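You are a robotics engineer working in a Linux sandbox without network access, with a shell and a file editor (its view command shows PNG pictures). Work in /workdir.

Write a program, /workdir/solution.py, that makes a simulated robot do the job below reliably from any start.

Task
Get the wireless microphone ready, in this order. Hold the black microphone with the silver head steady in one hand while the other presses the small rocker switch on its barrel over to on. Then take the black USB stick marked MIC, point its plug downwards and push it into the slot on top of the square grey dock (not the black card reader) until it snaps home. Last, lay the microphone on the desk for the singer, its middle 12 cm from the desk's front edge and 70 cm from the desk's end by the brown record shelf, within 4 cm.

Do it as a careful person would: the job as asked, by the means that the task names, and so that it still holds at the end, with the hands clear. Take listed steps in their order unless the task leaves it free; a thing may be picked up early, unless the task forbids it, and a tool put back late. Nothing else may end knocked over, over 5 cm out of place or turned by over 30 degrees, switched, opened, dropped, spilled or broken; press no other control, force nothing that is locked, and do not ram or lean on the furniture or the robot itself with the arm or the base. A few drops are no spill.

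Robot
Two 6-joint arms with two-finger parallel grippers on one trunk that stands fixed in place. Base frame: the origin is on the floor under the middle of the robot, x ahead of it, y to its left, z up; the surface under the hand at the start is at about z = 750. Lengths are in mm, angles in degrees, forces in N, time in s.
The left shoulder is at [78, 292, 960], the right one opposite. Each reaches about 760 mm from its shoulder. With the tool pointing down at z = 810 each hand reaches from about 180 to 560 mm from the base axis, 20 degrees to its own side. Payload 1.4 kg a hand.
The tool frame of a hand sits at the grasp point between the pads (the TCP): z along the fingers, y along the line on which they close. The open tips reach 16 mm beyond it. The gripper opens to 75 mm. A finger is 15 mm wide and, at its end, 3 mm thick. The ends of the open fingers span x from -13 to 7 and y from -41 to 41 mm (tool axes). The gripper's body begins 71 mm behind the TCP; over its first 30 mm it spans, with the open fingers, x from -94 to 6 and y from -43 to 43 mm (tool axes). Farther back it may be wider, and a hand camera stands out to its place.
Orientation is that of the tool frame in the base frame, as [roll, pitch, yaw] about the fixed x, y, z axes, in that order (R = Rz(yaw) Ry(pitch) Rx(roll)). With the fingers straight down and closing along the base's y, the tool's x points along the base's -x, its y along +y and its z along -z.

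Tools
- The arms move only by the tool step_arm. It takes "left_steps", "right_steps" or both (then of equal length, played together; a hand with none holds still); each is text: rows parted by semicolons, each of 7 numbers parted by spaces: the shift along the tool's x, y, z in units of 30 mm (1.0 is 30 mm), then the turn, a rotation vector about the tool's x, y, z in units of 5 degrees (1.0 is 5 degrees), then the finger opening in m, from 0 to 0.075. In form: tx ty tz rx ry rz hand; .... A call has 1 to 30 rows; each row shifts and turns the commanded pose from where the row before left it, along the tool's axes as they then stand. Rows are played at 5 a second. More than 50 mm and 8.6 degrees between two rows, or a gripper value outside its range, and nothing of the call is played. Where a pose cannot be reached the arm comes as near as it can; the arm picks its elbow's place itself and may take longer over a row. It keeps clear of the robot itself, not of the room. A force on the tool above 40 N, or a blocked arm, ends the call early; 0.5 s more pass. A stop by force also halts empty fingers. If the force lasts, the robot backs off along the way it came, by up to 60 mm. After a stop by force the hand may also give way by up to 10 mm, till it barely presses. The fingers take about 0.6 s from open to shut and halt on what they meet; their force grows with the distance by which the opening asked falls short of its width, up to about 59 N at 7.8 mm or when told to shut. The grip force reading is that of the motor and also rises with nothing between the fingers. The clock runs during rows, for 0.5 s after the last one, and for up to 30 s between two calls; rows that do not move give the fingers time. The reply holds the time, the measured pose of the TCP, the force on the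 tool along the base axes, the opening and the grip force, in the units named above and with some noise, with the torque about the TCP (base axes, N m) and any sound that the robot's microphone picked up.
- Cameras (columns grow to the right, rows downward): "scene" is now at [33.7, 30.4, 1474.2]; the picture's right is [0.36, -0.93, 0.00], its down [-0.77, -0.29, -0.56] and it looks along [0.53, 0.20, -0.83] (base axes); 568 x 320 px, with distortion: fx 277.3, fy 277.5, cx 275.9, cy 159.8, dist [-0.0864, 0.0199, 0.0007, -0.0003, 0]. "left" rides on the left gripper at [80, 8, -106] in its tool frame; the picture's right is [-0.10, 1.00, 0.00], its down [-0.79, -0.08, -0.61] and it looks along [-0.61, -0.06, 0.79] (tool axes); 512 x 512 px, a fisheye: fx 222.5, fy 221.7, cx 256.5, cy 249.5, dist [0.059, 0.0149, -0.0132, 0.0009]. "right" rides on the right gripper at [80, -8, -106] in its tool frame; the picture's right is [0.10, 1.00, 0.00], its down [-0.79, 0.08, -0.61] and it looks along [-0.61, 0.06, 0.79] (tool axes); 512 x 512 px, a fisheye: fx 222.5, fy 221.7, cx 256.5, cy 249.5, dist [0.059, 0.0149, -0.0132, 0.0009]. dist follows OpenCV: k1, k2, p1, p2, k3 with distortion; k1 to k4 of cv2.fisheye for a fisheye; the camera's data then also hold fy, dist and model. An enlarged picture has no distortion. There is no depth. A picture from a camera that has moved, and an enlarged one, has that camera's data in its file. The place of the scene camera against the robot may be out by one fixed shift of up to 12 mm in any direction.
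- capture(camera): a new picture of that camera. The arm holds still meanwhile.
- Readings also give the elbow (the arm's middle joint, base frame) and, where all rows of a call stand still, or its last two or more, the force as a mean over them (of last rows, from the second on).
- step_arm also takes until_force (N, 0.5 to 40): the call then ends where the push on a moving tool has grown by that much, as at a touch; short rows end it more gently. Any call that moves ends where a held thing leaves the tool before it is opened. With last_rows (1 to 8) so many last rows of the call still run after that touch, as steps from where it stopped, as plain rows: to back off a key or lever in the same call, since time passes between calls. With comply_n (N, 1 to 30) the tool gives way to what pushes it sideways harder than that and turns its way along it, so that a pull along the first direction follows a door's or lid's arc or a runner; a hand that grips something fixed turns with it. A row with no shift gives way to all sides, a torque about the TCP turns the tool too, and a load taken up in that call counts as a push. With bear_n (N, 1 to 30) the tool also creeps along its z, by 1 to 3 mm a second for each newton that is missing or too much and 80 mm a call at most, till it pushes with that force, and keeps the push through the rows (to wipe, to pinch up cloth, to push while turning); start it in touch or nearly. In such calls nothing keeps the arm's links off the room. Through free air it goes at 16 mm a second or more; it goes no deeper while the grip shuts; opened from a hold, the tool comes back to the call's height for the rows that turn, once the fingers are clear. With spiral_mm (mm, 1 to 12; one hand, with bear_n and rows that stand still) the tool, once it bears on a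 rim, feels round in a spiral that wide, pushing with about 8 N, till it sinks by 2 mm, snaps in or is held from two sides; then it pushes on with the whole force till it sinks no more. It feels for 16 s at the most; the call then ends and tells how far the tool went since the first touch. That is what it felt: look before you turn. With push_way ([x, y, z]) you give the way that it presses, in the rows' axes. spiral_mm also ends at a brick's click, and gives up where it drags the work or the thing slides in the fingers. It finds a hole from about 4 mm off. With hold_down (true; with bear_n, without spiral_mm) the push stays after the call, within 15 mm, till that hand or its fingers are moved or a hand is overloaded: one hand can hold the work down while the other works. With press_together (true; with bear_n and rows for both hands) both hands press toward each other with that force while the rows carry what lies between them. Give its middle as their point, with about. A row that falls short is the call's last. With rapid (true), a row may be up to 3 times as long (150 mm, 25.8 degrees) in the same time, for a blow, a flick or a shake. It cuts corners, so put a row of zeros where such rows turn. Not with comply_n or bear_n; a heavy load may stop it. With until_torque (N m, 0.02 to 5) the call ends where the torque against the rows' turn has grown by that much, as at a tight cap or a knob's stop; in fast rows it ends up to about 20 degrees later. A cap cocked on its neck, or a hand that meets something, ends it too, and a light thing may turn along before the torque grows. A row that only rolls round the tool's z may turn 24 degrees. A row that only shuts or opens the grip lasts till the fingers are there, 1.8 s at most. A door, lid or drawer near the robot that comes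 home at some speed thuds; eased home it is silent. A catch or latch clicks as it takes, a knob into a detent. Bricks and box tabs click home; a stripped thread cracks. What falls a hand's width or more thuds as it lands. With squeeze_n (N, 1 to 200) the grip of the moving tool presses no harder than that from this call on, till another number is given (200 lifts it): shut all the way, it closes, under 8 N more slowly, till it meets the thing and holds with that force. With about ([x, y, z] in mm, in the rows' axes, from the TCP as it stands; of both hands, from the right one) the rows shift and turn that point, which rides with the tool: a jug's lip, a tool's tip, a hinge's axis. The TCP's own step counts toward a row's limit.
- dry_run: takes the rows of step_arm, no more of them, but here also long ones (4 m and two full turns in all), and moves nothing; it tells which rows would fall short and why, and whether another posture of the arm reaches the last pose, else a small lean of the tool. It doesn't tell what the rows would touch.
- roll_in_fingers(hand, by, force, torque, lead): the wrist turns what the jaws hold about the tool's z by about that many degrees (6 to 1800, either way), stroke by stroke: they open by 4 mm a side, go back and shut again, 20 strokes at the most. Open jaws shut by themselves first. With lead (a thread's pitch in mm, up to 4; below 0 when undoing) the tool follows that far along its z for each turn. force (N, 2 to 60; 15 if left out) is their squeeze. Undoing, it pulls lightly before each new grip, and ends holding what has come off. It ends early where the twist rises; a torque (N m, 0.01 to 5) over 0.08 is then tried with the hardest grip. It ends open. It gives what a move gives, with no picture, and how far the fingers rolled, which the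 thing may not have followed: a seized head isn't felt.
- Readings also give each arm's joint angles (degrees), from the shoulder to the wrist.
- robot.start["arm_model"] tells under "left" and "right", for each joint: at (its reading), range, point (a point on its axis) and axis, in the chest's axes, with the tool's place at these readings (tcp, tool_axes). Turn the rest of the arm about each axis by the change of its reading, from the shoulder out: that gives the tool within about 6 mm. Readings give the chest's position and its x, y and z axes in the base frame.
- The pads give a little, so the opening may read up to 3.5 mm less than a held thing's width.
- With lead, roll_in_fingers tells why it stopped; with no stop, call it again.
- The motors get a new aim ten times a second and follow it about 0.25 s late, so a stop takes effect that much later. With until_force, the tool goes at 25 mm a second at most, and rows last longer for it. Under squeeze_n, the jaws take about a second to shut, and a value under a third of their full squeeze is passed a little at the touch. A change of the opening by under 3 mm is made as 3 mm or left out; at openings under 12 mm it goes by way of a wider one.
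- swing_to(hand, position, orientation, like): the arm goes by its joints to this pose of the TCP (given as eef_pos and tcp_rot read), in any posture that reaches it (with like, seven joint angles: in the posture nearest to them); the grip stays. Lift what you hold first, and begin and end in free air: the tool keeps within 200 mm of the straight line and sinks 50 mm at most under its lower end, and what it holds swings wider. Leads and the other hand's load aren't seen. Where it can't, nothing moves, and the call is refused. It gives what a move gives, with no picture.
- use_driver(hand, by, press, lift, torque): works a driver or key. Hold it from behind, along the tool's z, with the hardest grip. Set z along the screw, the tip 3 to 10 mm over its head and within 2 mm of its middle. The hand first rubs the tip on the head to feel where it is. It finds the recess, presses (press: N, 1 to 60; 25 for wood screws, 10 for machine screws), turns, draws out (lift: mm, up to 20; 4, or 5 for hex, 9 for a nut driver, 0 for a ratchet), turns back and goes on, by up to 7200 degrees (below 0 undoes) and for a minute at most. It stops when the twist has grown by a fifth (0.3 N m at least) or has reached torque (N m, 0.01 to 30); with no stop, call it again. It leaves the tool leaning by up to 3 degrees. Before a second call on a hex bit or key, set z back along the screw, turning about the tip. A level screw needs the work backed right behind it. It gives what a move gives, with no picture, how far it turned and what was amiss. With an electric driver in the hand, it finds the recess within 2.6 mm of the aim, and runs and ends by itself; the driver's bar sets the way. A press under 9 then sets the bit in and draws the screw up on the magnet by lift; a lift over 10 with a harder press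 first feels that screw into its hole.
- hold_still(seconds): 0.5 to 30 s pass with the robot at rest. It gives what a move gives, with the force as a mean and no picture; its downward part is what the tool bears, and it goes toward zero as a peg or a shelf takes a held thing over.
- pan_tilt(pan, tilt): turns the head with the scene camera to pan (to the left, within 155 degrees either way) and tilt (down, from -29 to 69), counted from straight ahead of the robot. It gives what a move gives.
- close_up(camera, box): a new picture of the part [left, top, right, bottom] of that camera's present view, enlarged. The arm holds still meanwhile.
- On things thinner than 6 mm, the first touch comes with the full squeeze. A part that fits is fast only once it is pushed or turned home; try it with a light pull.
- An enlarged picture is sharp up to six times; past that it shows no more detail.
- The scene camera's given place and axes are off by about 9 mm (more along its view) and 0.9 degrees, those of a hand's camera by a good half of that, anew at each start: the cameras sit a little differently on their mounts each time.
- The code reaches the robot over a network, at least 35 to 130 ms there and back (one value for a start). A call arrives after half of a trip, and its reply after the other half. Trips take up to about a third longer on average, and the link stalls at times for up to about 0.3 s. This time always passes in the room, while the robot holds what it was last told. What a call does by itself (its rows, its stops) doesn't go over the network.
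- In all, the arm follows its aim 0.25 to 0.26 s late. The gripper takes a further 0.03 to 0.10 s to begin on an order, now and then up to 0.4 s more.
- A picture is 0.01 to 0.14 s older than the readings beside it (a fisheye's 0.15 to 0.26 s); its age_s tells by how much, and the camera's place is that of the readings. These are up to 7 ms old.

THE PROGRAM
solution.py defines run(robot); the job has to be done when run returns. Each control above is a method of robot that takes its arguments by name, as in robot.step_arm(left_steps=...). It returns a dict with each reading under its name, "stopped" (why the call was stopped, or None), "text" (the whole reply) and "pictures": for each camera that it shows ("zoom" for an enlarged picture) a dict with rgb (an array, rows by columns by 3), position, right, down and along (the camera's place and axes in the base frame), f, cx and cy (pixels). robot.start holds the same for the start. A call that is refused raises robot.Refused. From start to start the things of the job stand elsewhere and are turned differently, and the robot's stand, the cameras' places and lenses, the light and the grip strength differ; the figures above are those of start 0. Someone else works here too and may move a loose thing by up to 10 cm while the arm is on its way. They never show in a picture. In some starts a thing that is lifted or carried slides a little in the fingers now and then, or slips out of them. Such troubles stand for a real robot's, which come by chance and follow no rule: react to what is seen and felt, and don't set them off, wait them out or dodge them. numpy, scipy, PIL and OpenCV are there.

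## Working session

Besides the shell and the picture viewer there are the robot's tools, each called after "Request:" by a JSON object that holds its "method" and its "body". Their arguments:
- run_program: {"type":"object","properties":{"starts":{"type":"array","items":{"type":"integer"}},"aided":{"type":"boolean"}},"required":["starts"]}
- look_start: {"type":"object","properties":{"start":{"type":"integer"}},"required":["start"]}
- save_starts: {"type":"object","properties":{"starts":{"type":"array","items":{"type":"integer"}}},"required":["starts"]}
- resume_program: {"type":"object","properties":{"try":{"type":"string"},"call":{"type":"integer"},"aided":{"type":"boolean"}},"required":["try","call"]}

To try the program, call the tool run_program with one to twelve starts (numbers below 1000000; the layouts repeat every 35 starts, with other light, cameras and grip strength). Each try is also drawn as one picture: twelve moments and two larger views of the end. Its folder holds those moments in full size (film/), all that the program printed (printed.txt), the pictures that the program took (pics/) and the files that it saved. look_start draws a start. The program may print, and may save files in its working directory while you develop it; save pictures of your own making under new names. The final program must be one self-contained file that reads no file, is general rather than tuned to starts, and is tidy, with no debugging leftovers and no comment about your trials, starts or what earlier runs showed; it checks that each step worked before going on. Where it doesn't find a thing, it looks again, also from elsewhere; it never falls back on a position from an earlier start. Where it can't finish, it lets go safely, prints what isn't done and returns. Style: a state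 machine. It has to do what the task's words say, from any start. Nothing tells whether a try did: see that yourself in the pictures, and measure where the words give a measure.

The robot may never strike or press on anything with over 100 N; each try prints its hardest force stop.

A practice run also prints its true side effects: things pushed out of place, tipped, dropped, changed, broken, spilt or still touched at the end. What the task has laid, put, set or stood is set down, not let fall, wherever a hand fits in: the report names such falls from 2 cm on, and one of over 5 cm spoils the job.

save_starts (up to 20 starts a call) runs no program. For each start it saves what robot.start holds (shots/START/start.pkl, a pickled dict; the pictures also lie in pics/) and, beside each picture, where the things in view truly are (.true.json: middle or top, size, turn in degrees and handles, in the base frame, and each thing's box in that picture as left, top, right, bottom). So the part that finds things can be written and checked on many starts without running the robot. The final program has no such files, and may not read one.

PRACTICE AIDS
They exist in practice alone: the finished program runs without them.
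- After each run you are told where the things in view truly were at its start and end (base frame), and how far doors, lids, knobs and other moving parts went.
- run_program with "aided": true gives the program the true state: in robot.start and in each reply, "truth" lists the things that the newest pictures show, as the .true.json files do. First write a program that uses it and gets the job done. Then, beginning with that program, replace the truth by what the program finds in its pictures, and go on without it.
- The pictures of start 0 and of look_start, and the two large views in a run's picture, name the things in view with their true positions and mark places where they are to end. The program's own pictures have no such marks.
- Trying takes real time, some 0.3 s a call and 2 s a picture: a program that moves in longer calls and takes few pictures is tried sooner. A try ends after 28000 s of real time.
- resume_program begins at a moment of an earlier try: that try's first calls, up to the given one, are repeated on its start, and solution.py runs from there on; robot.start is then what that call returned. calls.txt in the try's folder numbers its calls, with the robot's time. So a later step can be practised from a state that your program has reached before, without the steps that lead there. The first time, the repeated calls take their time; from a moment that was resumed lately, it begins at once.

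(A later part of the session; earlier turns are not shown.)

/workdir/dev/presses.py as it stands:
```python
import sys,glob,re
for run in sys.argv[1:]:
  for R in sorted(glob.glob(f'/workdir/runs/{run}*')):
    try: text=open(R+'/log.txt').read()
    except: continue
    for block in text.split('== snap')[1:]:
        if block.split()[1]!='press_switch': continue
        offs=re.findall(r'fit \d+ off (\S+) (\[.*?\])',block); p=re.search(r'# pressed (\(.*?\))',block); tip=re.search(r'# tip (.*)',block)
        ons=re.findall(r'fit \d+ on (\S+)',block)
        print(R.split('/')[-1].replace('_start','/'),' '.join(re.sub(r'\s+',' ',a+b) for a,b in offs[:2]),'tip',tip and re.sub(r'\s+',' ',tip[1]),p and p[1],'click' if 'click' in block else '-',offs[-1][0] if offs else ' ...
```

Request:
{"method": "run_program", "body": {"starts": [140,141,142,143,144,145,146,147,148,149]}}

```text
start 140: the program ran to its end; ended at 337 s after 185 calls; force stops 0; side effects: none; picture: runs/085_start140/film.png
truly, at the start (base frame, mm): wireless microphone middle [557.0, 137.0, 772.0], turned -135.0 degrees; microphone switch middle [552.0, 159.0, 787.0], turned to -10.0 degrees (shut -10.0, open 10.0); usb dock middle [638.0, -63.0, 766.0], turned 92.0 degrees; desk front top [173.0, -315.0, 750.0], turned -135.0 degrees; pitch wheel middle [417.0, -368.0, 790.0], turned to -0.0 degrees (shut -40.0, open 40.0); modulation wheel middle [396.0, -389.0, 790.0], turned to -0.0 degrees (shut 0.0, open 80.0); volume slider middle [374.0, -412.0, 813.0], slid to 22.0 (shut 0.0, open 44.0); octave down button middle [461.0, -409.0, 807.0], slid to -0.0 (shut 0.0, open 2.0); octave up button middle [440.0, -431.0, 807.0], slid to -0.0 (shut 0.0, open 2.0);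 first octave c key middle [358.0, -442.0, 799.0], turned to -0.0 degrees (shut 0.0, open 3.0); midi keyboard power switch middle [418.0, -454.0, 808.0], turned to 10.0 degrees (shut -10.0, open 10.0); first octave d key middle [341.0, -462.0, 799.0], turned to -0.0 degrees (shut 0.0, open 3.0); first octave c sharp key middle [373.0, -473.0, 804.0], turned to -0.0 degrees (shut 0.0, open 3.0); first octave e key middle [322.0, -480.0, 799.0], turned to -0.0 degrees (shut 0.0, open 3.0); first octave d sharp key middle [353.0, -494.0, 804.0], turned to -0.0 degrees (shut 0.0, open 3.0); first octave f key middle [307.0, -493.0, 799.0], turned to -0.0 degrees (shut 0.0, open 3.0)
truly, at the end (base frame, mm): wireless microphone middle [408.0, -38.0, 772.0], turned -137.0 degrees; microphone switch middle [403.0, -15.0, 787.0], turned to 10.0 degrees (shut -10.0, open 10.0); usb dock middle [644.0, -70.0, 766.0], turned 90.0 degrees; desk front top [173.0, -315.0, 750.0], turned -135.0 degrees; first octave b key middle [254.0, -548.0, 799.0], turned to -0.0 degrees (shut 0.0, open 3.0); first octave a key middle [273.0, -531.0, 799.0], turned to -0.0 degrees (shut 0.0, open 3.0); second octave c key middle [242.0, -563.0, 799.0], turned to -0.0 degrees (shut 0.0, open 3.0); first octave g key middle [291.0, -512.0, 799.0], turned to -0.0 degrees (shut 0.0, open 3.0); first octave a sharp key middle [286.0, -564.0, 804.0], turned to -0.0 degrees (shut 0.0, open 3.0); first octave g sharp key middle [305.0, -544.0, 804.0], turned to -0.0 degrees (shut 0.0, open 3.0); second octave d key middle [224.0, -583.0, 799.0], turned to -0.0 degrees (shut 0.0, open 3.0); first octave f key middle [307.0, -493.0, 799.0], turned to -0.0 degrees (shut 0.0, open 3.0); second octave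 c sharp key middle [257.0, -594.0, 804.0], turned to -0.0 degrees (shut 0.0, open 3.0); first octave f sharp key middle [324.0, -524.0, 804.0], turned to -0.0 degrees (shut 0.0, open 3.0); first octave e key middle [322.0, -480.0, 799.0], turned to -0.0 degrees (shut 0.0, open 3.0); second octave e key middle [205.0, -601.0, 799.0], turned to -0.0 degrees (shut 0.0, open 3.0)
truly, parts that move: microphone switch turns from -10 (shut) to 10 (open) degrees: -10 at the start, -10 to 10 on the way, 10 at the end; pitch wheel turns from -40 (shut) to 40 (open) degrees: -0 at the start, -0 to -0 on the way, -0 at the end; modulation wheel turns from 0 (shut) to 80 (open) degrees: -0 at the start, -0 to -0 on the way, -0 at the end; volume slider slides from 0 (shut) to 44 (open) mm: 22 at the start, 22 to 22 on the way, 22 at the end; octave down button slides from 0 (shut) to 2 (open) mm: -0 at the start, -0 to -0 on the way, -0 at the end; octave up button slides from 0 (shut) to 2 (open) mm: -0 at the start, -0 to -0 on the way, -0 at the end; first octave c key turns from 0 (shut) to 3 (open) degrees: -0 at the start, -0 to -0 on the way, -0 at the end; midi keyboard power switch turns from -10 (shut) to 10 (open) degrees: 10 at the start, 10 to 10 on the way, 10 at the end
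done: switch the microphone on
done: plug the MIC stick into the dock
done: lay the microphone at the singer's place

start 141: the program ran to its end; ended at 472 s after 286 calls; force stops 0; side effects: none; picture: runs/085_start141/film.png
truly, at the start (base frame, mm): wireless microphone middle [593.0, 101.0, 772.0], turned -135.0 degrees; microphone switch middle [587.0, 124.0, 787.0], turned to -10.0 degrees (shut -10.0, open 10.0); usb dock middle [623.0, -89.0, 764.0], turned 133.0 degrees; desk front top [209.0, -350.0, 750.0], turned -135.0 degrees; pitch wheel middle [453.0, -403.0, 790.0], turned to -0.0 degrees (shut -40.0, open 40.0); modulation wheel middle [432.0, -425.0, 790.0], turned to -0.0 degrees (shut 0.0, open 80.0); volume slider middle [409.0, -447.0, 813.0], slid to 22.0 (shut 0.0, open 44.0); octave down button middle [496.0, -445.0, 807.0], slid to -0.0 (shut 0.0, open 2.0); first octave c key middle [393.0, -477.0, 799.0], turned to -0.0 degrees (shut 0.0, open 3.0); octave up button middle [475.0, -466.0, 807.0], slid to -0.0 (shut 0.0, open 2.0); midi keyboard power switch middle [453.0, -489.0, 808.0], turned to 10.0 degrees (shut -10.0, open 10.0); first octave d key middle [376.0, -497.0, 799.0], turned to -0.0 degrees (shut 0.0, open 3.0); first octave c sharp key middle [408.0, -508.0, 804.0], turned to -0.0 degrees (shut 0.0, open 3.0); first octave e key middle [357.0, -515.0, 799.0], turned to -0.0 degrees (shut 0.0, open 3.0); first octave d sharp key middle [388.0, -529.0, 804.0], turned to -0.0 degrees (shut 0.0, open 3.0); first octave f key middle [342.0, -528.0, 799.0], turned to -0.0 degrees (shut 0.0, open 3.0)
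truly, at the end (base frame, mm): wireless microphone middle [431.0, -88.0, 772.0], turned -124.0 degrees; microphone switch middle [421.0, -67.0, 787.0], turned to 10.0 degrees (shut -10.0, open 10.0); usb dock middle [617.0, -88.0, 764.0], turned 131.0 degrees; desk front top [209.0, -350.0, 750.0], turned -135.0 degrees; first octave a key middle [308.0, -566.0, 799.0], turned to -0.0 degrees (shut 0.0, open 3.0); first octave b key middle [289.0, -584.0, 799.0], turned to -0.0 degrees (shut 0.0, open 3.0); first octave g key middle [326.0, -547.0, 799.0], turned to -0.0 degrees (shut 0.0, open 3.0); second octave c key middle [277.0, -598.0, 799.0], turned to -0.0 degrees (shut 0.0, open 3.0); first octave f key middle [342.0, -528.0, 799.0], turned to -0.0 degrees (shut 0.0, open 3.0); second octave d key middle [260.0, -618.0, 799.0], turned to -0.0 degrees (shut 0.0, open 3.0); first octave a sharp key middle [321.0, -599.0, 804.0], turned to -0.0 degrees (shut 0.0, open 3.0); first octave e key middle [357.0, -515.0, 799.0], turned to -0.0 degrees (shut 0.0, open 3.0); first octave g sharp key middle [340.0, -579.0, 804.0], turned to -0.0 degrees (shut 0.0, open 3.0); first octave f sharp key middle [359.0, -559.0, 804.0], turned to -0.0 degrees (shut 0.0, open 3.0); second octave c sharp key middle [292.0, -629.0, 804.0], turned to -0.0 degrees (shut 0.0, open 3.0); second octave e key middle [241.0, -636.0, 799.0], turned to -0.0 degrees (shut 0.0, open 3.0)
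truly, parts that move: microphone switch turns from -10 (shut) to 10 (open) degrees: -10 at the start, -10 to 10 on the way, 10 at the end; pitch wheel turns from -40 (shut) to 40 (open) degrees: -0 at the start, -0 to -0 on the way, -0 at the end; modulation wheel turns from 0 (shut) to 80 (open) degrees: -0 at the start, -0 to -0 on the way, -0 at the end; volume slider slides from 0 (shut) to 44 (open) mm: 22 at the start, 22 to 22 on the way, 22 at the end; octave down button slides from 0 (shut) to 2 (open) mm: -0 at the start, -0 to -0 on the way, -0 at the end; first octave c key turns from 0 (shut) to 3 (open) degrees: -0 at the start, -0 to -0 on the way, -0 at the end; octave up button slides from 0 (shut) to 2 (open) mm: -0 at the start, -0 to -0 on the way, -0 at the end; midi keyboard power switch turns from -10 (shut) to 10 (open) degrees: 10 at the start, 10 to 10 on the way, 10 at the end
done: switch the microphone on
done: plug the MIC stick into the dock
done: lay the microphone at the singer's place

start 142: the program ran to its end; ended at 380 s after 221 calls; force stops 0; side effects: stick green was pushed out of place; picture: runs/085_start142/film.png
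truly, at the start (base frame, mm): wireless microphone middle [522.0, 31.0, 772.0], turned -135.0 degrees; usb dock middle [673.0, -338.0, 766.0], turned 60.0 degrees; microphone receiver middle [410.0, -85.0, 754.0], turned -135.0 degrees; pitch wheel middle [382.0, -474.0, 790.0], turned to -0.0 degrees (shut -40.0, open 40.0); usb stick middle [545.0, -310.0, 754.0], turned -65.0 degrees; modulation wheel middle [361.0, -495.0, 790.0], turned to -0.0 degrees (shut 0.0, open 80.0); volume slider middle [338.0, -518.0, 813.0], slid to 22.0 (shut 0.0, open 44.0); octave down button middle [425.0, -515.0, 807.0], slid to -0.0 (shut 0.0, open 2.0); first octave c key middle [323.0, -548.0, 799.0], turned to -0.0 degrees (shut 0.0, open 3.0); octave up button middle [405.0, -537.0, 807.0], slid to -0.0 (shut 0.0, open 2.0); usb stick middle [604.0, -322.0, 755.0], turned -56.0 degrees
truly, at the end (base frame, mm): wireless microphone middle [371.0, -146.0, 772.0], turned -139.0 degrees; microphone switch middle [367.0, -123.0, 787.0], turned to 10.0 degrees (shut -10.0, open 10.0); usb dock middle [693.0, -344.0, 766.0], turned 66.0 degrees; desk front top [138.0, -421.0, 750.0], turned -135.0 degrees; volume slider middle [338.0, -518.0, 813.0], slid to 22.0 (shut 0.0, open 44.0); first octave d key middle [305.0, -568.0, 799.0], turned to -0.0 degrees (shut 0.0, open 3.0); first octave e key middle [286.0, -586.0, 799.0], turned to -0.0 degrees (shut 0.0, open 3.0); first octave c key middle [323.0, -548.0, 799.0], turned to -0.0 degrees (shut 0.0, open 3.0); first octave f key middle [272.0, -599.0, 799.0], turned to -0.0 degrees (shut 0.0, open 3.0); first octave g key middle [255.0, -618.0, 799.0], turned to -0.0 degrees (shut 0.0, open 3.0); first octave d sharp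 key middle [318.0, -600.0, 804.0], turned to -0.0 degrees (shut 0.0, open 3.0); first octave c sharp key middle [338.0, -579.0, 804.0], turned to -0.0 degrees (shut 0.0, open 3.0); first octave f sharp key middle [289.0, -630.0, 804.0], turned to -0.0 degrees (shut 0.0, open 3.0); first octave a key middle [237.0, -637.0, 799.0], turned to -0.0 degrees (shut 0.0, open 3.0); modulation wheel middle [361.0, -495.0, 790.0], turned to -0.0 degrees (shut 0.0, open 80.0); first octave g sharp key middle [270.0, -650.0, 804.0], turned to -0.0 degrees (shut 0.0, open 3.0)
truly, parts that move: pitch wheel turns from -40 (shut) to 40 (open) degrees: -0 at the start, -0 to -0 on the way, -0 at the end; modulation wheel turns from 0 (shut) to 80 (open) degrees: -0 at the start, -0 to -0 on the way, -0 at the end; volume slider slides from 0 (shut) to 44 (open) mm: 22 at the start, 22 to 22 on the way, 22 at the end; octave down button slides from 0 (shut) to 2 (open) mm: -0 at the start, -0 to -0 on the way, -0 at the end; first octave c key turns from 0 (shut) to 3 (open) degrees: -0 at the start, -0 to -0 on the way, -0 at the end; octave up button slides from 0 (shut) to 2 (open) mm: -0 at the start, -0 to -0 on the way, -0 at the end; first octave d key turns from 0 (shut) to 3 (open) degrees: -0 at the start, -0 to -0 on the way, -0 at the end; first octave e key turns from 0 (shut) to 3 (open) degrees: -0 at the start, -0 to -0 on the way, -0 at the end
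take_mic: a move fell short: stopped in row 6 (left hand): the held thing left the tool; the commanded pose is now the measured one
take_stick: a move fell short: stopped in row 6 (right hand): the held thing left the tool; the commanded pose is now the measured one
done: switch the microphone on
done: plug the MIC stick into the dock
done: lay the microphone at the singer's place

start 143: the program ran to its end; ended at 479 s after 279 calls; force stops 0; side effects: none; picture: runs/085_start143/film.png
truly, at the start (base frame, mm): wireless microphone middle [522.0, 101.0, 772.0], turned -135.0 degrees; microphone switch middle [516.0, 124.0, 787.0], turned to -10.0 degrees (shut -10.0, open 10.0); usb dock middle [522.0, -137.0, 764.0], turned -49.0 degrees; pitch wheel middle [382.0, -403.0, 790.0], turned to -0.0 degrees (shut -40.0, open 40.0); modulation wheel middle [361.0, -425.0, 790.0], turned to -0.0 degrees (shut 0.0, open 80.0); octave down button middle [425.0, -445.0, 807.0], slid to -0.0 (shut 0.0, open 2.0); volume slider middle [338.0, -447.0, 813.0], slid to 22.0 (shut 0.0, open 44.0); octave up button middle [405.0, -466.0, 807.0], slid to -0.0 (shut 0.0, open 2.0); usb stick middle [545.0, -240.0, 754.0], turned -65.0 degrees; midi keyboard power switch middle [382.0, -489.0, 808.0], turned to 10.0 degrees (shut -10.0, open 10.0); first octave c key middle [322.0, -477.0, 799.0], turned to -0.0 degrees (shut 0.0, open 3.0); usb stick middle [561.0, -351.0, 754.0], turned -73.0 degrees; usb stick middle [582.0, -306.0, 754.0], turned -35.0 degrees; usb stick middle [585.0, -259.0, 754.0], turned -57.0 degrees; first octave c sharp key middle [338.0, -508.0, 804.0], turned to -0.0 degrees (shut 0.0, open 3.0); first octave d key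 middle [305.0, -497.0, 799.0], turned to -0.0 degrees (shut 0.0, open 3.0)
truly, at the end (base frame, mm): wireless microphone middle [370.0, -86.0, 772.0], turned -141.0 degrees; microphone switch middle [367.0, -63.0, 787.0], turned to 10.0 degrees (shut -10.0, open 10.0); usb dock middle [522.0, -138.0, 764.0], turned -48.0 degrees; first octave f key middle [272.0, -528.0, 799.0], turned to -0.0 degrees (shut 0.0, open 3.0); first octave g key middle [255.0, -547.0, 799.0], turned to -0.0 degrees (shut 0.0, open 3.0); first octave e key middle [286.0, -515.0, 799.0], turned to -0.0 degrees (shut 0.0, open 3.0); first octave a key middle [237.0, -566.0, 799.0], turned to -0.0 degrees (shut 0.0, open 3.0); first octave f sharp key middle [289.0, -559.0, 804.0], turned to -0.0 degrees (shut 0.0, open 3.0); first octave g sharp key middle [270.0, -579.0, 804.0], turned to -0.0 degrees (shut 0.0, open 3.0); first octave d key middle [305.0, -497.0, 799.0], turned to -0.0 degrees (shut 0.0, open 3.0); first octave d sharp key middle [318.0, -529.0, 804.0], turned to -0.0 degrees (shut 0.0, open 3.0); first octave b key middle [219.0, -584.0, 799.0], turned to -0.0 degrees (shut 0.0, open 3.0); first octave a sharp key middle [251.0, -599.0, 804.0], turned to -0.0 degrees (shut 0.0, open 3.0); volume slider middle [338.0, -447.0, 813.0], slid to 22.0 (shut 0.0, open 44.0); first octave c key middle [322.0, -477.0, 799.0], turned to -0.0 degrees (shut 0.0, open 3.0); first octave c sharp key middle [338.0, -508.0, 804.0], turned to -0.0 degrees (shut 0.0, open 3.0)
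truly, parts that move: microphone switch turns from -10 (shut) to 10 (open) degrees: -10 at the start, -10 to 10 on the way, 10 at the end; pitch wheel turns from -40 (shut) to 40 (open) degrees: -0 at the start, -0 to -0 on the way, -0 at the end; modulation wheel turns from 0 (shut) to 80 (open) degrees: -0 at the start, -0 to -0 on the way, -0 at the end; octave down button slides from 0 (shut) to 2 (open) mm: -0 at the start, -0 to -0 on the way, -0 at the end; volume slider slides from 0 (shut) to 44 (open) mm: 22 at the start, 22 to 22 on the way, 22 at the end; octave up button slides from 0 (shut) to 2 (open) mm: -0 at the start, -0 to -0 on the way, -0 at the end; midi keyboard power switch turns from -10 (shut) to 10 (open) degrees: 10 at the start, 10 to 10 on the way, 10 at the end; first octave c key turns from 0 (shut) to 3 (open) degrees: -0 at the start, -0 to -0 on the way, -0 at the end
take_mic: a move fell short: stopped in row 7 (left hand): the held thing left the tool; the commanded pose is now the measured one
done: switch the microphone on
done: plug the MIC stick into the dock
done: lay the microphone at the singer's place

start 144: the program ran to its end; ended at 339 s after 189 calls; force stops 0; side effects: none; picture: runs/085_start144/film.png
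truly, at the start (base frame, mm): wireless microphone middle [557.0, 137.0, 772.0], turned -135.0 degrees; microphone switch middle [552.0, 159.0, 787.0], turned to -10.0 degrees (shut -10.0, open 10.0); usb dock middle [635.0, -47.0, 767.0], turned 106.0 degrees; desk front top [173.0, -315.0, 750.0], turned -135.0 degrees; pitch wheel middle [417.0, -368.0, 790.0], turned to -0.0 degrees (shut -40.0, open 40.0); modulation wheel middle [396.0, -389.0, 790.0], turned to -0.0 degrees (shut 0.0, open 80.0); volume slider middle [374.0, -412.0, 813.0], slid to 22.0 (shut 0.0, open 44.0); octave down button middle [461.0, -409.0, 807.0], slid to -0.0 (shut 0.0, open 2.0); octave up button middle [440.0, -431.0, 807.0], slid to -0.0 (shut 0.0, open 2.0); first octave c key middle [358.0, -442.0, 799.0], turned to -0.0 degrees (shut 0.0, open 3.0); midi keyboard power switch middle [418.0, -454.0, 808.0], turned to 10.0 degrees (shut -10.0, open 10.0); first octave d key middle [341.0, -462.0, 799.0], turned to -0.0 degrees (shut 0.0, open 3.0); first octave c sharp key middle [373.0, -473.0, 804.0], turned to -0.0 degrees (shut 0.0, open 3.0); first octave e key middle [322.0, -480.0, 799.0], turned to -0.0 degrees (shut 0.0, open 3.0); first octave d sharp key middle [353.0, -494.0, 804.0], turned to -0.0 degrees (shut 0.0, open 3.0); first octave f key middle [307.0, -493.0, 799.0], turned to -0.0 degrees (shut 0.0, open 3.0)
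truly, at the end (base frame, mm): wireless microphone middle [400.0, -51.0, 772.0], turned -4.0 degrees; microphone switch middle [389.0, -30.0, 787.0], turned to 10.0 degrees (shut -10.0, open 10.0); usb dock middle [635.0, -48.0, 767.0], turned 104.0 degrees; desk front top [173.0, -315.0, 750.0], turned -135.0 degrees; first octave b key middle [254.0, -548.0, 799.0], turned to -0.0 degrees (shut 0.0, open 3.0); first octave a key middle [273.0, -531.0, 799.0], turned to -0.0 degrees (shut 0.0, open 3.0); second octave c key middle [242.0, -563.0, 799.0], turned to -0.0 degrees (shut 0.0, open 3.0); first octave g key middle [291.0, -512.0, 799.0], turned to -0.0 degrees (shut 0.0, open 3.0); first octave a sharp key middle [286.0, -564.0, 804.0], turned to -0.0 degrees (shut 0.0, open 3.0); second octave d key middle [224.0, -583.0, 799.0], turned to -0.0 degrees (shut 0.0, open 3.0); first octave g sharp key middle [305.0, -544.0, 804.0], turned to -0.0 degrees (shut 0.0, open 3.0); second octave c sharp key middle [257.0, -594.0, 804.0], turned to -0.0 degrees (shut 0.0, open 3.0); first octave f key middle [307.0, -493.0, 799.0], turned to -0.0 degrees (shut 0.0, open 3.0); first octave f sharp key middle [324.0, -524.0, 804.0], turned to -0.0 degrees (shut 0.0, open 3.0); second octave e key middle [205.0, -601.0, 799.0], turned to -0.0 degrees (shut 0.0, open 3.0); second octave d sharp key middle [237.0, -615.0, 804.0], turned to -0.0 degrees (shut 0.0, open 3.0)
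truly, parts that move: microphone switch turns from -10 (shut) to 10 (open) degrees: -10 at the start, -10 to 10 on the way, 10 at the end; pitch wheel turns from -40 (shut) to 40 (open) degrees: -0 at the start, -0 to -0 on the way, -0 at the end; modulation wheel turns from 0 (shut) to 80 (open) degrees: -0 at the start, -0 to -0 on the way, -0 at the end; volume slider slides from 0 (shut) to 44 (open) mm: 22 at the start, 22 to 22 on the way, 22 at the end; octave down button slides from 0 (shut) to 2 (open) mm: -0 at the start, -0 to -0 on the way, -0 at the end; octave up button slides from 0 (shut) to 2 (open) mm: -0 at the start, -0 to -0 on the way, -0 at the end; first octave c key turns from 0 (shut) to 3 (open) degrees: -0 at the start, -0 to -0 on the way, -0 at the end; midi keyboard power switch turns from -10 (shut) to 10 (open) degrees: 10 at the start, 10 to 10 on the way, 10 at the end
done: switch the microphone on
done: plug the MIC stick into the dock
done: lay the microphone at the singer's place

start 145: the program ran to its end; ended at 374 s after 242 calls; force stops 0; side effects: none; picture: runs/085_start145/film.png
truly, at the start (base frame, mm): wireless microphone middle [522.0, 101.0, 772.0], turned -135.0 degrees; microphone switch middle [516.0, 124.0, 787.0], turned to -10.0 degrees (shut -10.0, open 10.0); usb dock middle [586.0, -74.0, 766.0], turned 178.0 degrees; pitch wheel middle [382.0, -403.0, 790.0], turned to -0.0 degrees (shut -40.0, open 40.0); modulation wheel middle [361.0, -425.0, 790.0], turned to -0.0 degrees (shut 0.0, open 80.0); octave down button middle [425.0, -445.0, 807.0], slid to -0.0 (shut 0.0, open 2.0); volume slider middle [338.0, -447.0, 813.0], slid to 22.0 (shut 0.0, open 44.0); octave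 up button middle [405.0, -466.0, 807.0], slid to -0.0 (shut 0.0, open 2.0); usb stick middle [545.0, -240.0, 754.0], turned -65.0 degrees; midi keyboard power switch middle [382.0, -489.0, 808.0], turned to 10.0 degrees (shut -10.0, open 10.0); first octave c key middle [322.0, -477.0, 799.0], turned to -0.0 degrees (shut 0.0, open 3.0); usb stick middle [561.0, -351.0, 754.0], turned -73.0 degrees; usb stick middle [582.0, -306.0, 754.0], turned -35.0 degrees; usb stick middle [585.0, -259.0, 754.0], turned -56.0 degrees; first octave c sharp key middle [338.0, -508.0, 804.0], turned to -0.0 degrees (shut 0.0, open 3.0); first octave d key middle [305.0, -497.0, 799.0], turned to -0.0 degrees (shut 0.0, open 3.0)
truly, at the end (base frame, mm): wireless microphone middle [368.0, -89.0, 772.0], turned -136.0 degrees; microphone switch middle [362.0, -67.0, 787.0], turned to 10.0 degrees (shut -10.0, open 10.0); usb dock middle [586.0, -79.0, 766.0], turned 177.0 degrees; first octave f key middle [272.0, -528.0, 799.0], turned to -0.0 degrees (shut 0.0, open 3.0); first octave g key middle [255.0, -547.0, 799.0], turned to -0.0 degrees (shut 0.0, open 3.0); first octave e key middle [286.0, -515.0, 799.0], turned to -0.0 degrees (shut 0.0, open 3.0); first octave a key middle [237.0, -566.0, 799.0], turned to -0.0 degrees (shut 0.0, open 3.0); first octave f sharp key middle [289.0, -559.0, 804.0], turned to -0.0 degrees (shut 0.0, open 3.0); first octave g sharp key middle [270.0, -579.0, 804.0], turned to -0.0 degrees (shut 0.0, open 3.0); first octave d key middle [305.0, -497.0, 799.0], turned to -0.0 degrees (shut 0.0, open 3.0); first octave d sharp key middle [318.0, -529.0, 804.0], turned to -0.0 degrees (shut 0.0, open 3.0); first octave b key middle [219.0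, -584.0, 799.0], turned to -0.0 degrees (shut 0.0, open 3.0); first octave a sharp key middle [251.0, -599.0, 804.0], turned to -0.0 degrees (shut 0.0, open 3.0); volume slider middle [338.0, -447.0, 813.0], slid to 22.0 (shut 0.0, open 44.0); first octave c key middle [322.0, -477.0, 799.0], turned to -0.0 degrees (shut 0.0, open 3.0); first octave c sharp key middle [338.0, -508.0, 804.0], turned to -0.0 degrees (shut 0.0, open 3.0)
truly, parts that move: microphone switch turns from -10 (shut) to 10 (open) degrees: -10 at the start, -10 to 10 on the way, 10 at the end; pitch wheel turns from -40 (shut) to 40 (open) degrees: -0 at the start, -0 to -0 on the way, -0 at the end; modulation wheel turns from 0 (shut) to 80 (open) degrees: -0 at the start, -0 to -0 on the way, -0 at the end; octave down button slides from 0 (shut) to 2 (open) mm: -0 at the start, -0 to -0 on the way, -0 at the end; volume slider slides from 0 (shut) to 44 (open) mm: 22 at the start, 22 to 22 on the way, 22 at the end; octave up button slides from 0 (shut) to 2 (open) mm: -0 at the start, -0 to -0 on the way, -0 at the end; midi keyboard power switch turns from -10 (shut) to 10 (open) degrees: 10 at the start, 10 to 10 on the way, 10 at the end; first octave c key turns from 0 (shut) to 3 (open) degrees: -0 at the start, -0 to -0 on the way, -0 at the end
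done: switch the microphone on
done: plug the MIC stick into the dock
done: lay the microphone at the singer's place

start 146: the program ran to its end; ended at 339 s after 203 calls; force stops 0; side effects: none; picture: runs/085_start146/film.png
truly, at the start (base frame, mm): wireless microphone middle [487.0, 137.0, 772.0], turned -135.0 degrees; microphone switch middle [481.0, 159.0, 787.0], turned to -10.0 degrees (shut -10.0, open 10.0); usb dock middle [523.0, -62.0, 764.0], turned -132.0 degrees; pitch wheel middle [347.0, -368.0, 790.0], turned to -0.0 degrees (shut -40.0, open 40.0); octave down button middle [390.0, -409.0, 807.0], slid to -0.0 (shut 0.0, open 2.0); modulation wheel middle [326.0, -389.0, 790.0], turned to -0.0 degrees (shut 0.0, open 80.0); octave up button middle [369.0, -431.0, 807.0], slid to -0.0 (shut 0.0, open 2.0); volume slider middle [303.0, -412.0, 813.0], slid to 22.0 (shut 0.0, open 44.0); midi keyboard power switch middle [347.0, -454.0, 808.0], turned to 10.0 degrees (shut -10.0, open 10.0); usb stick middle [526.0, -316.0, 754.0], turned -73.0 degrees; usb stick middle [510.0, -204.0, 754.0], turned -65.0 degrees; first octave c key middle [287.0, -442.0, 799.0], turned to -0.0 degrees (shut 0.0, open 3.0); usb stick middle [546.0, -270.0, 754.0], turned -35.0 degrees; usb stick middle [550.0, -224.0, 754.0], turned -57.0 degrees; first octave c sharp key middle [302.0, -473.0, 804.0], turned to -0.0 degrees (shut 0.0, open 3.0); first octave d key middle [270.0, -462.0, 799.0], turned to -0.0 degrees (shut 0.0, open 3.0)
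truly, at the end (base frame, mm): wireless microphone middle [338.0, -42.0, 772.0], turned -135.0 degrees; microphone switch middle [333.0, -19.0, 787.0], turned to 10.0 degrees (shut -10.0, open 10.0); usb dock middle [522.0, -59.0, 764.0], turned -133.0 degrees; first octave f sharp key middle [253.0, -524.0, 804.0], turned to -0.0 degrees (shut 0.0, open 3.0); first octave g sharp key middle [234.0, -544.0, 804.0], turned to -0.0 degrees (shut 0.0, open 3.0); first octave g key middle [220.0, -512.0, 799.0], turned to -0.0 degrees (shut 0.0, open 3.0); first octave f key middle [236.0, -493.0, 799.0], turned to -0.0 degrees (shut 0.0, open 3.0); first octave a sharp key middle [215.0, -564.0, 804.0], turned to -0.0 degrees (shut 0.0, open 3.0); first octave a key middle [202.0, -531.0, 799.0], turned to -0.0 degrees (shut 0.0, open 3.0); first octave e key middle [251.0, -480.0, 799.0], turned to -0.0 degrees (shut 0.0, open 3.0); first octave d sharp key middle [282.0, -494.0, 804.0], turned to -0.0 degrees (shut 0.0, open 3.0); first octave b key middle [183.0, -548.0, 799.0], turned to -0.0 degrees (shut 0.0, open 3.0); first octave d key middle [270.0, -462.0, 799.0], turned to -0.0 degrees (shut 0.0, open 3.0); second octave c key middle [171.0, -563.0, 799.0], turned to -0.0 degrees (shut 0.0, open 3.0); first octave c sharp key middle [302.0, -473.0, 804.0], turned to -0.0 degrees (shut 0.0, open 3.0); second octave c sharp key middle [186.0, -594.0, 804.0], turned to -0.0 degrees (shut 0.0, open 3.0)
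truly, parts that move: microphone switch turns from -10 (shut) to 10 (open) degrees: -10 at the start, -10 to 10 on the way, 10 at the end; pitch wheel turns from -40 (shut) to 40 (open) degrees: -0 at the start, -0 to -0 on the way, -0 at the end; octave down button slides from 0 (shut) to 2 (open) mm: -0 at the start, -0 to -0 on the way, -0 at the end; modulation wheel turns from 0 (shut) to 80 (open) degrees: -0 at the start, -0 to -0 on the way, -0 at the end; octave up button slides from 0 (shut) to 2 (open) mm: -0 at the start, -0 to -0 on the way, -0 at the end; volume slider slides from 0 (shut) to 44 (open) mm: 22 at the start, 22 to 22 on the way, 22 at the end; midi keyboard power switch turns from -10 (shut) to 10 (open) degrees: 10 at the start, 10 to 10 on the way, 10 at the end; first octave c key turns from 0 (shut) to 3 (open) degrees: -0 at the start, -0 to -0 on the way, -0 at the end
done: switch the microphone on
done: plug the MIC stick into the dock
done: lay the microphone at the singer's place

start 147: the program ran to its end; ended at 468 s after 289 calls; force stops 0; side effects: none; picture: runs/085_start147/film.png
truly, at the start (base frame, mm): wireless microphone middle [487.0, 66.0, 772.0], turned -135.0 degrees; usb dock middle [545.0, -115.0, 764.0], turned -157.0 degrees; microphone receiver middle [375.0, -49.0, 754.0], turned -135.0 degrees; usb stick middle [510.0, -275.0, 754.0], turned -65.0 degrees; pitch wheel middle [347.0, -438.0, 790.0], turned to -0.0 degrees (shut -40.0, open 40.0); modulation wheel middle [326.0, -460.0, 790.0], turned to -0.0 degrees (shut 0.0, open 80.0); volume slider middle [303.0, -482.0, 813.0], slid to 22.0 (shut 0.0, open 44.0); card reader middle [587.0, -21.0, 763.0], turned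 -135.0 degrees
truly, at the end (base frame, mm): wireless microphone middle [333.0, -124.0, 772.0], turned -135.0 degrees; microphone switch middle [328.0, -101.0, 788.0], turned to 10.0 degrees (shut -10.0, open 10.0); usb dock middle [542.0, -116.0, 764.0], turned -157.0 degrees; volume slider middle [303.0, -482.0, 813.0], slid to 22.0 (shut 0.0, open 44.0); first octave e key middle [251.0, -550.0, 799.0], turned to -0.0 degrees (shut 0.0, open 3.0); first octave d key middle [270.0, -532.0, 799.0], turned to -0.0 degrees (shut 0.0, open 3.0); first octave f key middle [236.0, -563.0, 799.0], turned to -0.0 degrees (shut 0.0, open 3.0); first octave c key middle [287.0, -513.0, 799.0], turned to -0.0 degrees (shut 0.0, open 3.0); first octave d sharp key middle [282.0, -564.0, 804.0], turned to -0.0 degrees (shut 0.0, open 3.0); first octave c sharp key middle [302.0, -544.0, 804.0], turned to -0.0 degrees (shut 0.0, open 3.0); first octave g key middle [220.0, -583.0, 799.0], turned to -0.0 degrees (shut 0.0, open 3.0); first octave f sharp key middle [253.0, -595.0, 804.0], turned to -0.0 degrees (shut 0.0, open 3.0); first octave g sharp key middle [234.0, -615.0, 804.0], turned to -0.0 degrees (shut 0.0, open 3.0); first octave a key middle [202.0, -601.0, 799.0], turned to -0.0 degrees (shut 0.0, open 3.0); midi keyboard power switch middle [347.0, -525.0, 808.0], turned to 10.0 degrees (shut -10.0, open 10.0); first octave a sharp key middle [215.0, -634.0, 804.0], turned to -0.0 degrees (shut 0.0, open 3.0)
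truly, parts that move: pitch wheel turns from -40 (shut) to 40 (open) degrees: -0 at the start, -0 to -0 on the way, -0 at the end; modulation wheel turns from 0 (shut) to 80 (open) degrees: -0 at the start, -0 to -0 on the way, -0 at the end; volume slider slides from 0 (shut) to 44 (open) mm: 22 at the start, 22 to 22 on the way, 22 at the end; first octave e key turns from 0 (shut) to 3 (open) degrees: -0 at the start, -0 to -0 on the way, -0 at the end; first octave d key turns from 0 (shut) to 3 (open) degrees: -0 at the start, -0 to -0 on the way, -0 at the end; first octave f key turns from 0 (shut) to 3 (open) degrees: -0 at the start, -0 to -0 on the way, -0 at the end; first octave c key turns from 0 (shut) to 3 (open) degrees: -0 at the start, -0 to -0 on the way, -0 at the end; first octave d sharp key turns from 0 (shut) to 3 (open) degrees: -0 at the start, -0 to -0 on the way, -0 at the end
done: switch the microphone on
done: plug the MIC stick into the dock
done: lay the microphone at the singer's place

start 148: the program ran to its end; ended at 714 s after 422 calls; force stops 0; side effects: none; picture: runs/085_start148/film.png
truly, at the start (base frame, mm): wireless microphone middle [557.0, 66.0, 772.0], turned -135.0 degrees; usb dock middle [612.0, -121.0, 767.0], turned 176.0 degrees; desk front top [173.0, -385.0, 750.0], turned -135.0 degrees; microphone receiver middle [445.0, -49.0, 754.0], turned -135.0 degrees; pitch wheel middle [417.0, -438.0, 790.0], turned to -0.0 degrees (shut -40.0, open 40.0); volume slider middle [374.0, -482.0, 813.0], slid to 22.0 (shut 0.0, open 44.0); modulation wheel middle [396.0, -460.0, 790.0], turned to -0.0 degrees (shut 0.0, open 80.0)
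truly, at the end (base frame, mm): wireless microphone middle [401.0, -117.0, 772.0], turned -133.0 degrees; microphone switch middle [395.0, -95.0, 787.0], turned to 10.0 degrees (shut -10.0, open 10.0); usb dock middle [609.0, -120.0, 767.0], turned 170.0 degrees; desk front top [173.0, -385.0, 750.0], turned -135.0 degrees; first octave f key middle [307.0, -563.0, 799.0], turned to -0.0 degrees (shut 0.0, open 3.0); first octave g key middle [291.0, -583.0, 799.0], turned to -0.0 degrees (shut 0.0, open 3.0); first octave e key middle [322.0, -550.0, 799.0], turned to -0.0 degrees (shut 0.0, open 3.0); first octave a key middle [273.0, -601.0, 799.0], turned to -0.0 degrees (shut 0.0, open 3.0); first octave d key middle [341.0, -532.0, 799.0], turned to -0.0 degrees (shut 0.0, open 3.0); first octave b key middle [254.0, -619.0, 799.0], turned to -0.0 degrees (shut 0.0, open 3.0); first octave f sharp key middle [324.0, -595.0, 804.0], turned to -0.0 degrees (shut 0.0, open 3.0); volume slider middle [374.0, -482.0, 813.0], slid to 22.0 (shut 0.0, open 44.0); first octave g sharp key middle [305.0, -615.0, 804.0], turned to -0.0 degrees (shut 0.0, open 3.0); second octave c key middle [242.0, -634.0, 799.0], turned to -0.0 degrees (shut 0.0, open 3.0); first octave c key middle [358.0, -513.0, 799.0], turned to -0.0 degrees (shut 0.0, open 3.0); first octave d sharp key middle [353.0, -564.0, 804.0], turned to -0.0 degrees (shut 0.0, open 3.0)
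truly, parts that move: pitch wheel turns from -40 (shut) to 40 (open) degrees: -0 at the start, -0 to -0 on the way, -0 at the end; volume slider slides from 0 (shut) to 44 (open) mm: 22 at the start, 22 to 22 on the way, 22 at the end; modulation wheel turns from 0 (shut) to 80 (open) degrees: -0 at the start, -0 to -0 on the way, -0 at the end; first octave f key turns from 0 (shut) to 3 (open) degrees: -0 at the start, -0 to -0 on the way, -0 at the end; first octave g key turns from 0 (shut) to 3 (open) degrees: -0 at the start, -0 to -0 on the way, -0 at the end; first octave e key turns from 0 (shut) to 3 (open) degrees: -0 at the start, -0 to -0 on the way, -0 at the end; first octave a key turns from 0 (shut) to 3 (open) degrees: -0 at the start, -0 to -0 on the way, -0 at the end; first octave d key turns from 0 (shut) to 3 (open) degrees: -0 at the start, -0 to -0 on the way, -0 at the end
take_mic: a move fell short: stopped in row 5 (left hand): the held thing left the tool; the commanded pose is now the measured one
enter_slot: the right arm cannot reach that far
done: switch the microphone on
done: plug the MIC stick into the dock
done: lay the microphone at the singer's place

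start 149: the program ran to its end; ended at 386 s after 217 calls; force stops 0; side effects: none; picture: runs/085_start149/film.png
truly, at the start (base frame, mm): wireless microphone middle [487.0, 66.0, 772.0], turned -135.0 degrees; microphone switch middle [481.0, 89.0, 787.0], turned to -10.0 degrees (shut -10.0, open 10.0); usb dock middle [551.0, -107.0, 767.0], turned 165.0 degrees; usb stick middle [510.0, -275.0, 754.0], turned -65.0 degrees; pitch wheel middle [347.0, -438.0, 790.0], turned to -0.0 degrees (shut -40.0, open 40.0); octave down button middle [390.0, -480.0, 807.0], slid to -0.0 (shut 0.0, open 2.0); modulation wheel middle [326.0, -460.0, 790.0], turned to -0.0 degrees (shut 0.0, open 80.0); usb stick middle [550.0, -295.0, 754.0], turned -57.0 degrees; usb stick middle [526.0, -386.0, 754.0], turned -73.0 degrees; usb stick middle [546.0, -341.0, 754.0], turned -35.0 degrees; volume slider middle [303.0, -482.0, 813.0], slid to 22.0 (shut 0.0, open 44.0); octave up button middle [369.0, -502.0, 807.0], slid to -0.0 (shut 0.0, open 2.0); midi keyboard power switch middle [347.0, -525.0, 808.0], turned to 10.0 degrees (shut -10.0, open 10.0); first octave c key middle [287.0, -513.0, 799.0], turned to -0.0 degrees (shut 0.0, open 3.0); first octave c sharp key middle [302.0, -544.0, 804.0], turned to -0.0 degrees (shut 0.0, open 3.0); first octave d key middle [270.0, -532.0, 799.0], turned to -0.0 degrees (shut 0.0, open 3.0)
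truly, at the end (base frame, mm): wireless microphone middle [348.0, -111.0, 772.0], turned -137.0 degrees; microphone switch middle [343.0, -89.0, 787.0], turned to 10.0 degrees (shut -10.0, open 10.0); usb dock middle [549.0, -115.0, 766.0], turned 163.0 degrees; volume slider middle [303.0, -482.0, 813.0], slid to 22.0 (shut 0.0, open 44.0); first octave e key middle [251.0, -550.0, 799.0], turned to -0.0 degrees (shut 0.0, open 3.0); first octave d key middle [270.0, -532.0, 799.0], turned to -0.0 degrees (shut 0.0, open 3.0); first octave f key middle [236.0, -563.0, 799.0], turned to -0.0 degrees (shut 0.0, open 3.0); first octave c key middle [287.0, -513.0, 799.0], turned to -0.0 degrees (shut 0.0, open 3.0); first octave d sharp key middle [282.0, -564.0, 804.0], turned to -0.0 degrees (shut 0.0, open 3.0); first octave c sharp key middle [302.0, -544.0, 804.0], turned to -0.0 degrees (shut 0.0, open 3.0); first octave g key middle [220.0, -583.0, 799.0], turned to -0.0 degrees (shut 0.0, open 3.0); first octave f sharp key middle [253.0, -595.0, 804.0], turned to -0.0 degrees (shut 0.0, open 3.0); first octave a key middle [202.0, -601.0, 799.0], turned to -0.0 degrees (shut 0.0, open 3.0); first octave g sharp key middle [234.0, -615.0, 804.0], turned to -0.0 degrees (shut 0.0, open 3.0); midi keyboard power switch middle [347.0, -525.0, 808.0], turned to 10.0 degrees (shut -10.0, open 10.0); first octave a sharp key middle [215.0, -634.0, 804.0], turned to -0.0 degrees (shut 0.0, open 3.0)
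truly, parts that move: microphone switch turns from -10 (shut) to 10 (open) degrees: -10 at the start, -10 to 10 on the way, 10 at the end; pitch wheel turns from -40 (shut) to 40 (open) degrees: -0 at the start, -0 to -0 on the way, -0 at the end; octave down button slides from 0 (shut) to 2 (open) mm: -0 at the start, -0 to -0 on the way, -0 at the end; modulation wheel turns from 0 (shut) to 80 (open) degrees: -0 at the start, -0 to -0 on the way, -0 at the end; volume slider slides from 0 (shut) to 44 (open) mm: 22 at the start, 22 to 22 on the way, 22 at the end; octave up button slides from 0 (shut) to 2 (open) mm: -0 at the start, -0 to -0 on the way, -0 at the end; midi keyboard power switch turns from -10 (shut) to 10 (open) degrees: 10 at the start, 10 to 10 on the way, 10 at the end; first octave c key turns from 0 (shut) to 3 (open) degrees: -0 at the start, -0 to -0 on the way, -0 at the end
done: switch the microphone on
done: plug the MIC stick into the dock
done: lay the microphone at the singer's place
```

```bash
cd /workdir; cd dev; python3 presses.py 085 | sed 's/np.float64//g' | awk '{print $1, $(NF-2), $(NF-1), $NF}' | tr '\n' ';'; echo; cat ins.sh; ./ins.sh 085_start142 | cut -c1-200 | head -70
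```

```text
085/140 click 0.56 0.88;085/141 - 0.82 0.61;085/141 - 0.76 0.60;085/141 click 0.60 0.88;085/142 click 0.58 0.93;085/143 click 0.49 0.88;085/144 click 0.59 0.84;085/145 - 0.92 0.49;085/145 - 0.91 0.58;085/145 click 0.59 0.92;085/146 click 0.48 0.86;085/147 - 0.80 0.58;085/147 click 0.56 0.93;085/148 - 0.96 0.64;085/148 - 0.76 0.56;085/148 click 0.58 0.80;085/149 click 0.59 0.88;
#!/bin/bash
# ins.sh RUN: the insertion part of the log, short
cd /workdir; for R in $(ls -d runs/$1*); do echo "--- $R"; sed 's/  */ /g; s/\[ /[/g; s/ \]/]/g; s/array//g' $R/log.txt | awk '/== snap [0-9]* aim_stick/ {on=1} /== snap [0-9]* check_place/ {on=0} on' | grep -E '^(==|# (seen|upright|corners|dock off|find dock)|!!)|heard: snap' | sed -E 's/^== snap [0-9]+ ([a-z_]+) call ([0-9]+).*/\n\1@\2/; s/.*heard: snap.*/SNAP/; s/# seen //; s/# //' | tr '\n' ' '; echo; done
--- runs/085_start142
 aim_stick@141  enter_slot@153 corners [-1 -1 0] drift (([0., 0., 0.]), ([0., 0., 0.])) [4.1 2.5 9.] [4.8 15.1 2.3]  withdraw_plug@161 [3.6 13.3 9.]  enter_slot@164 corners [-1 -1 0] drift (([13.5, -5
```

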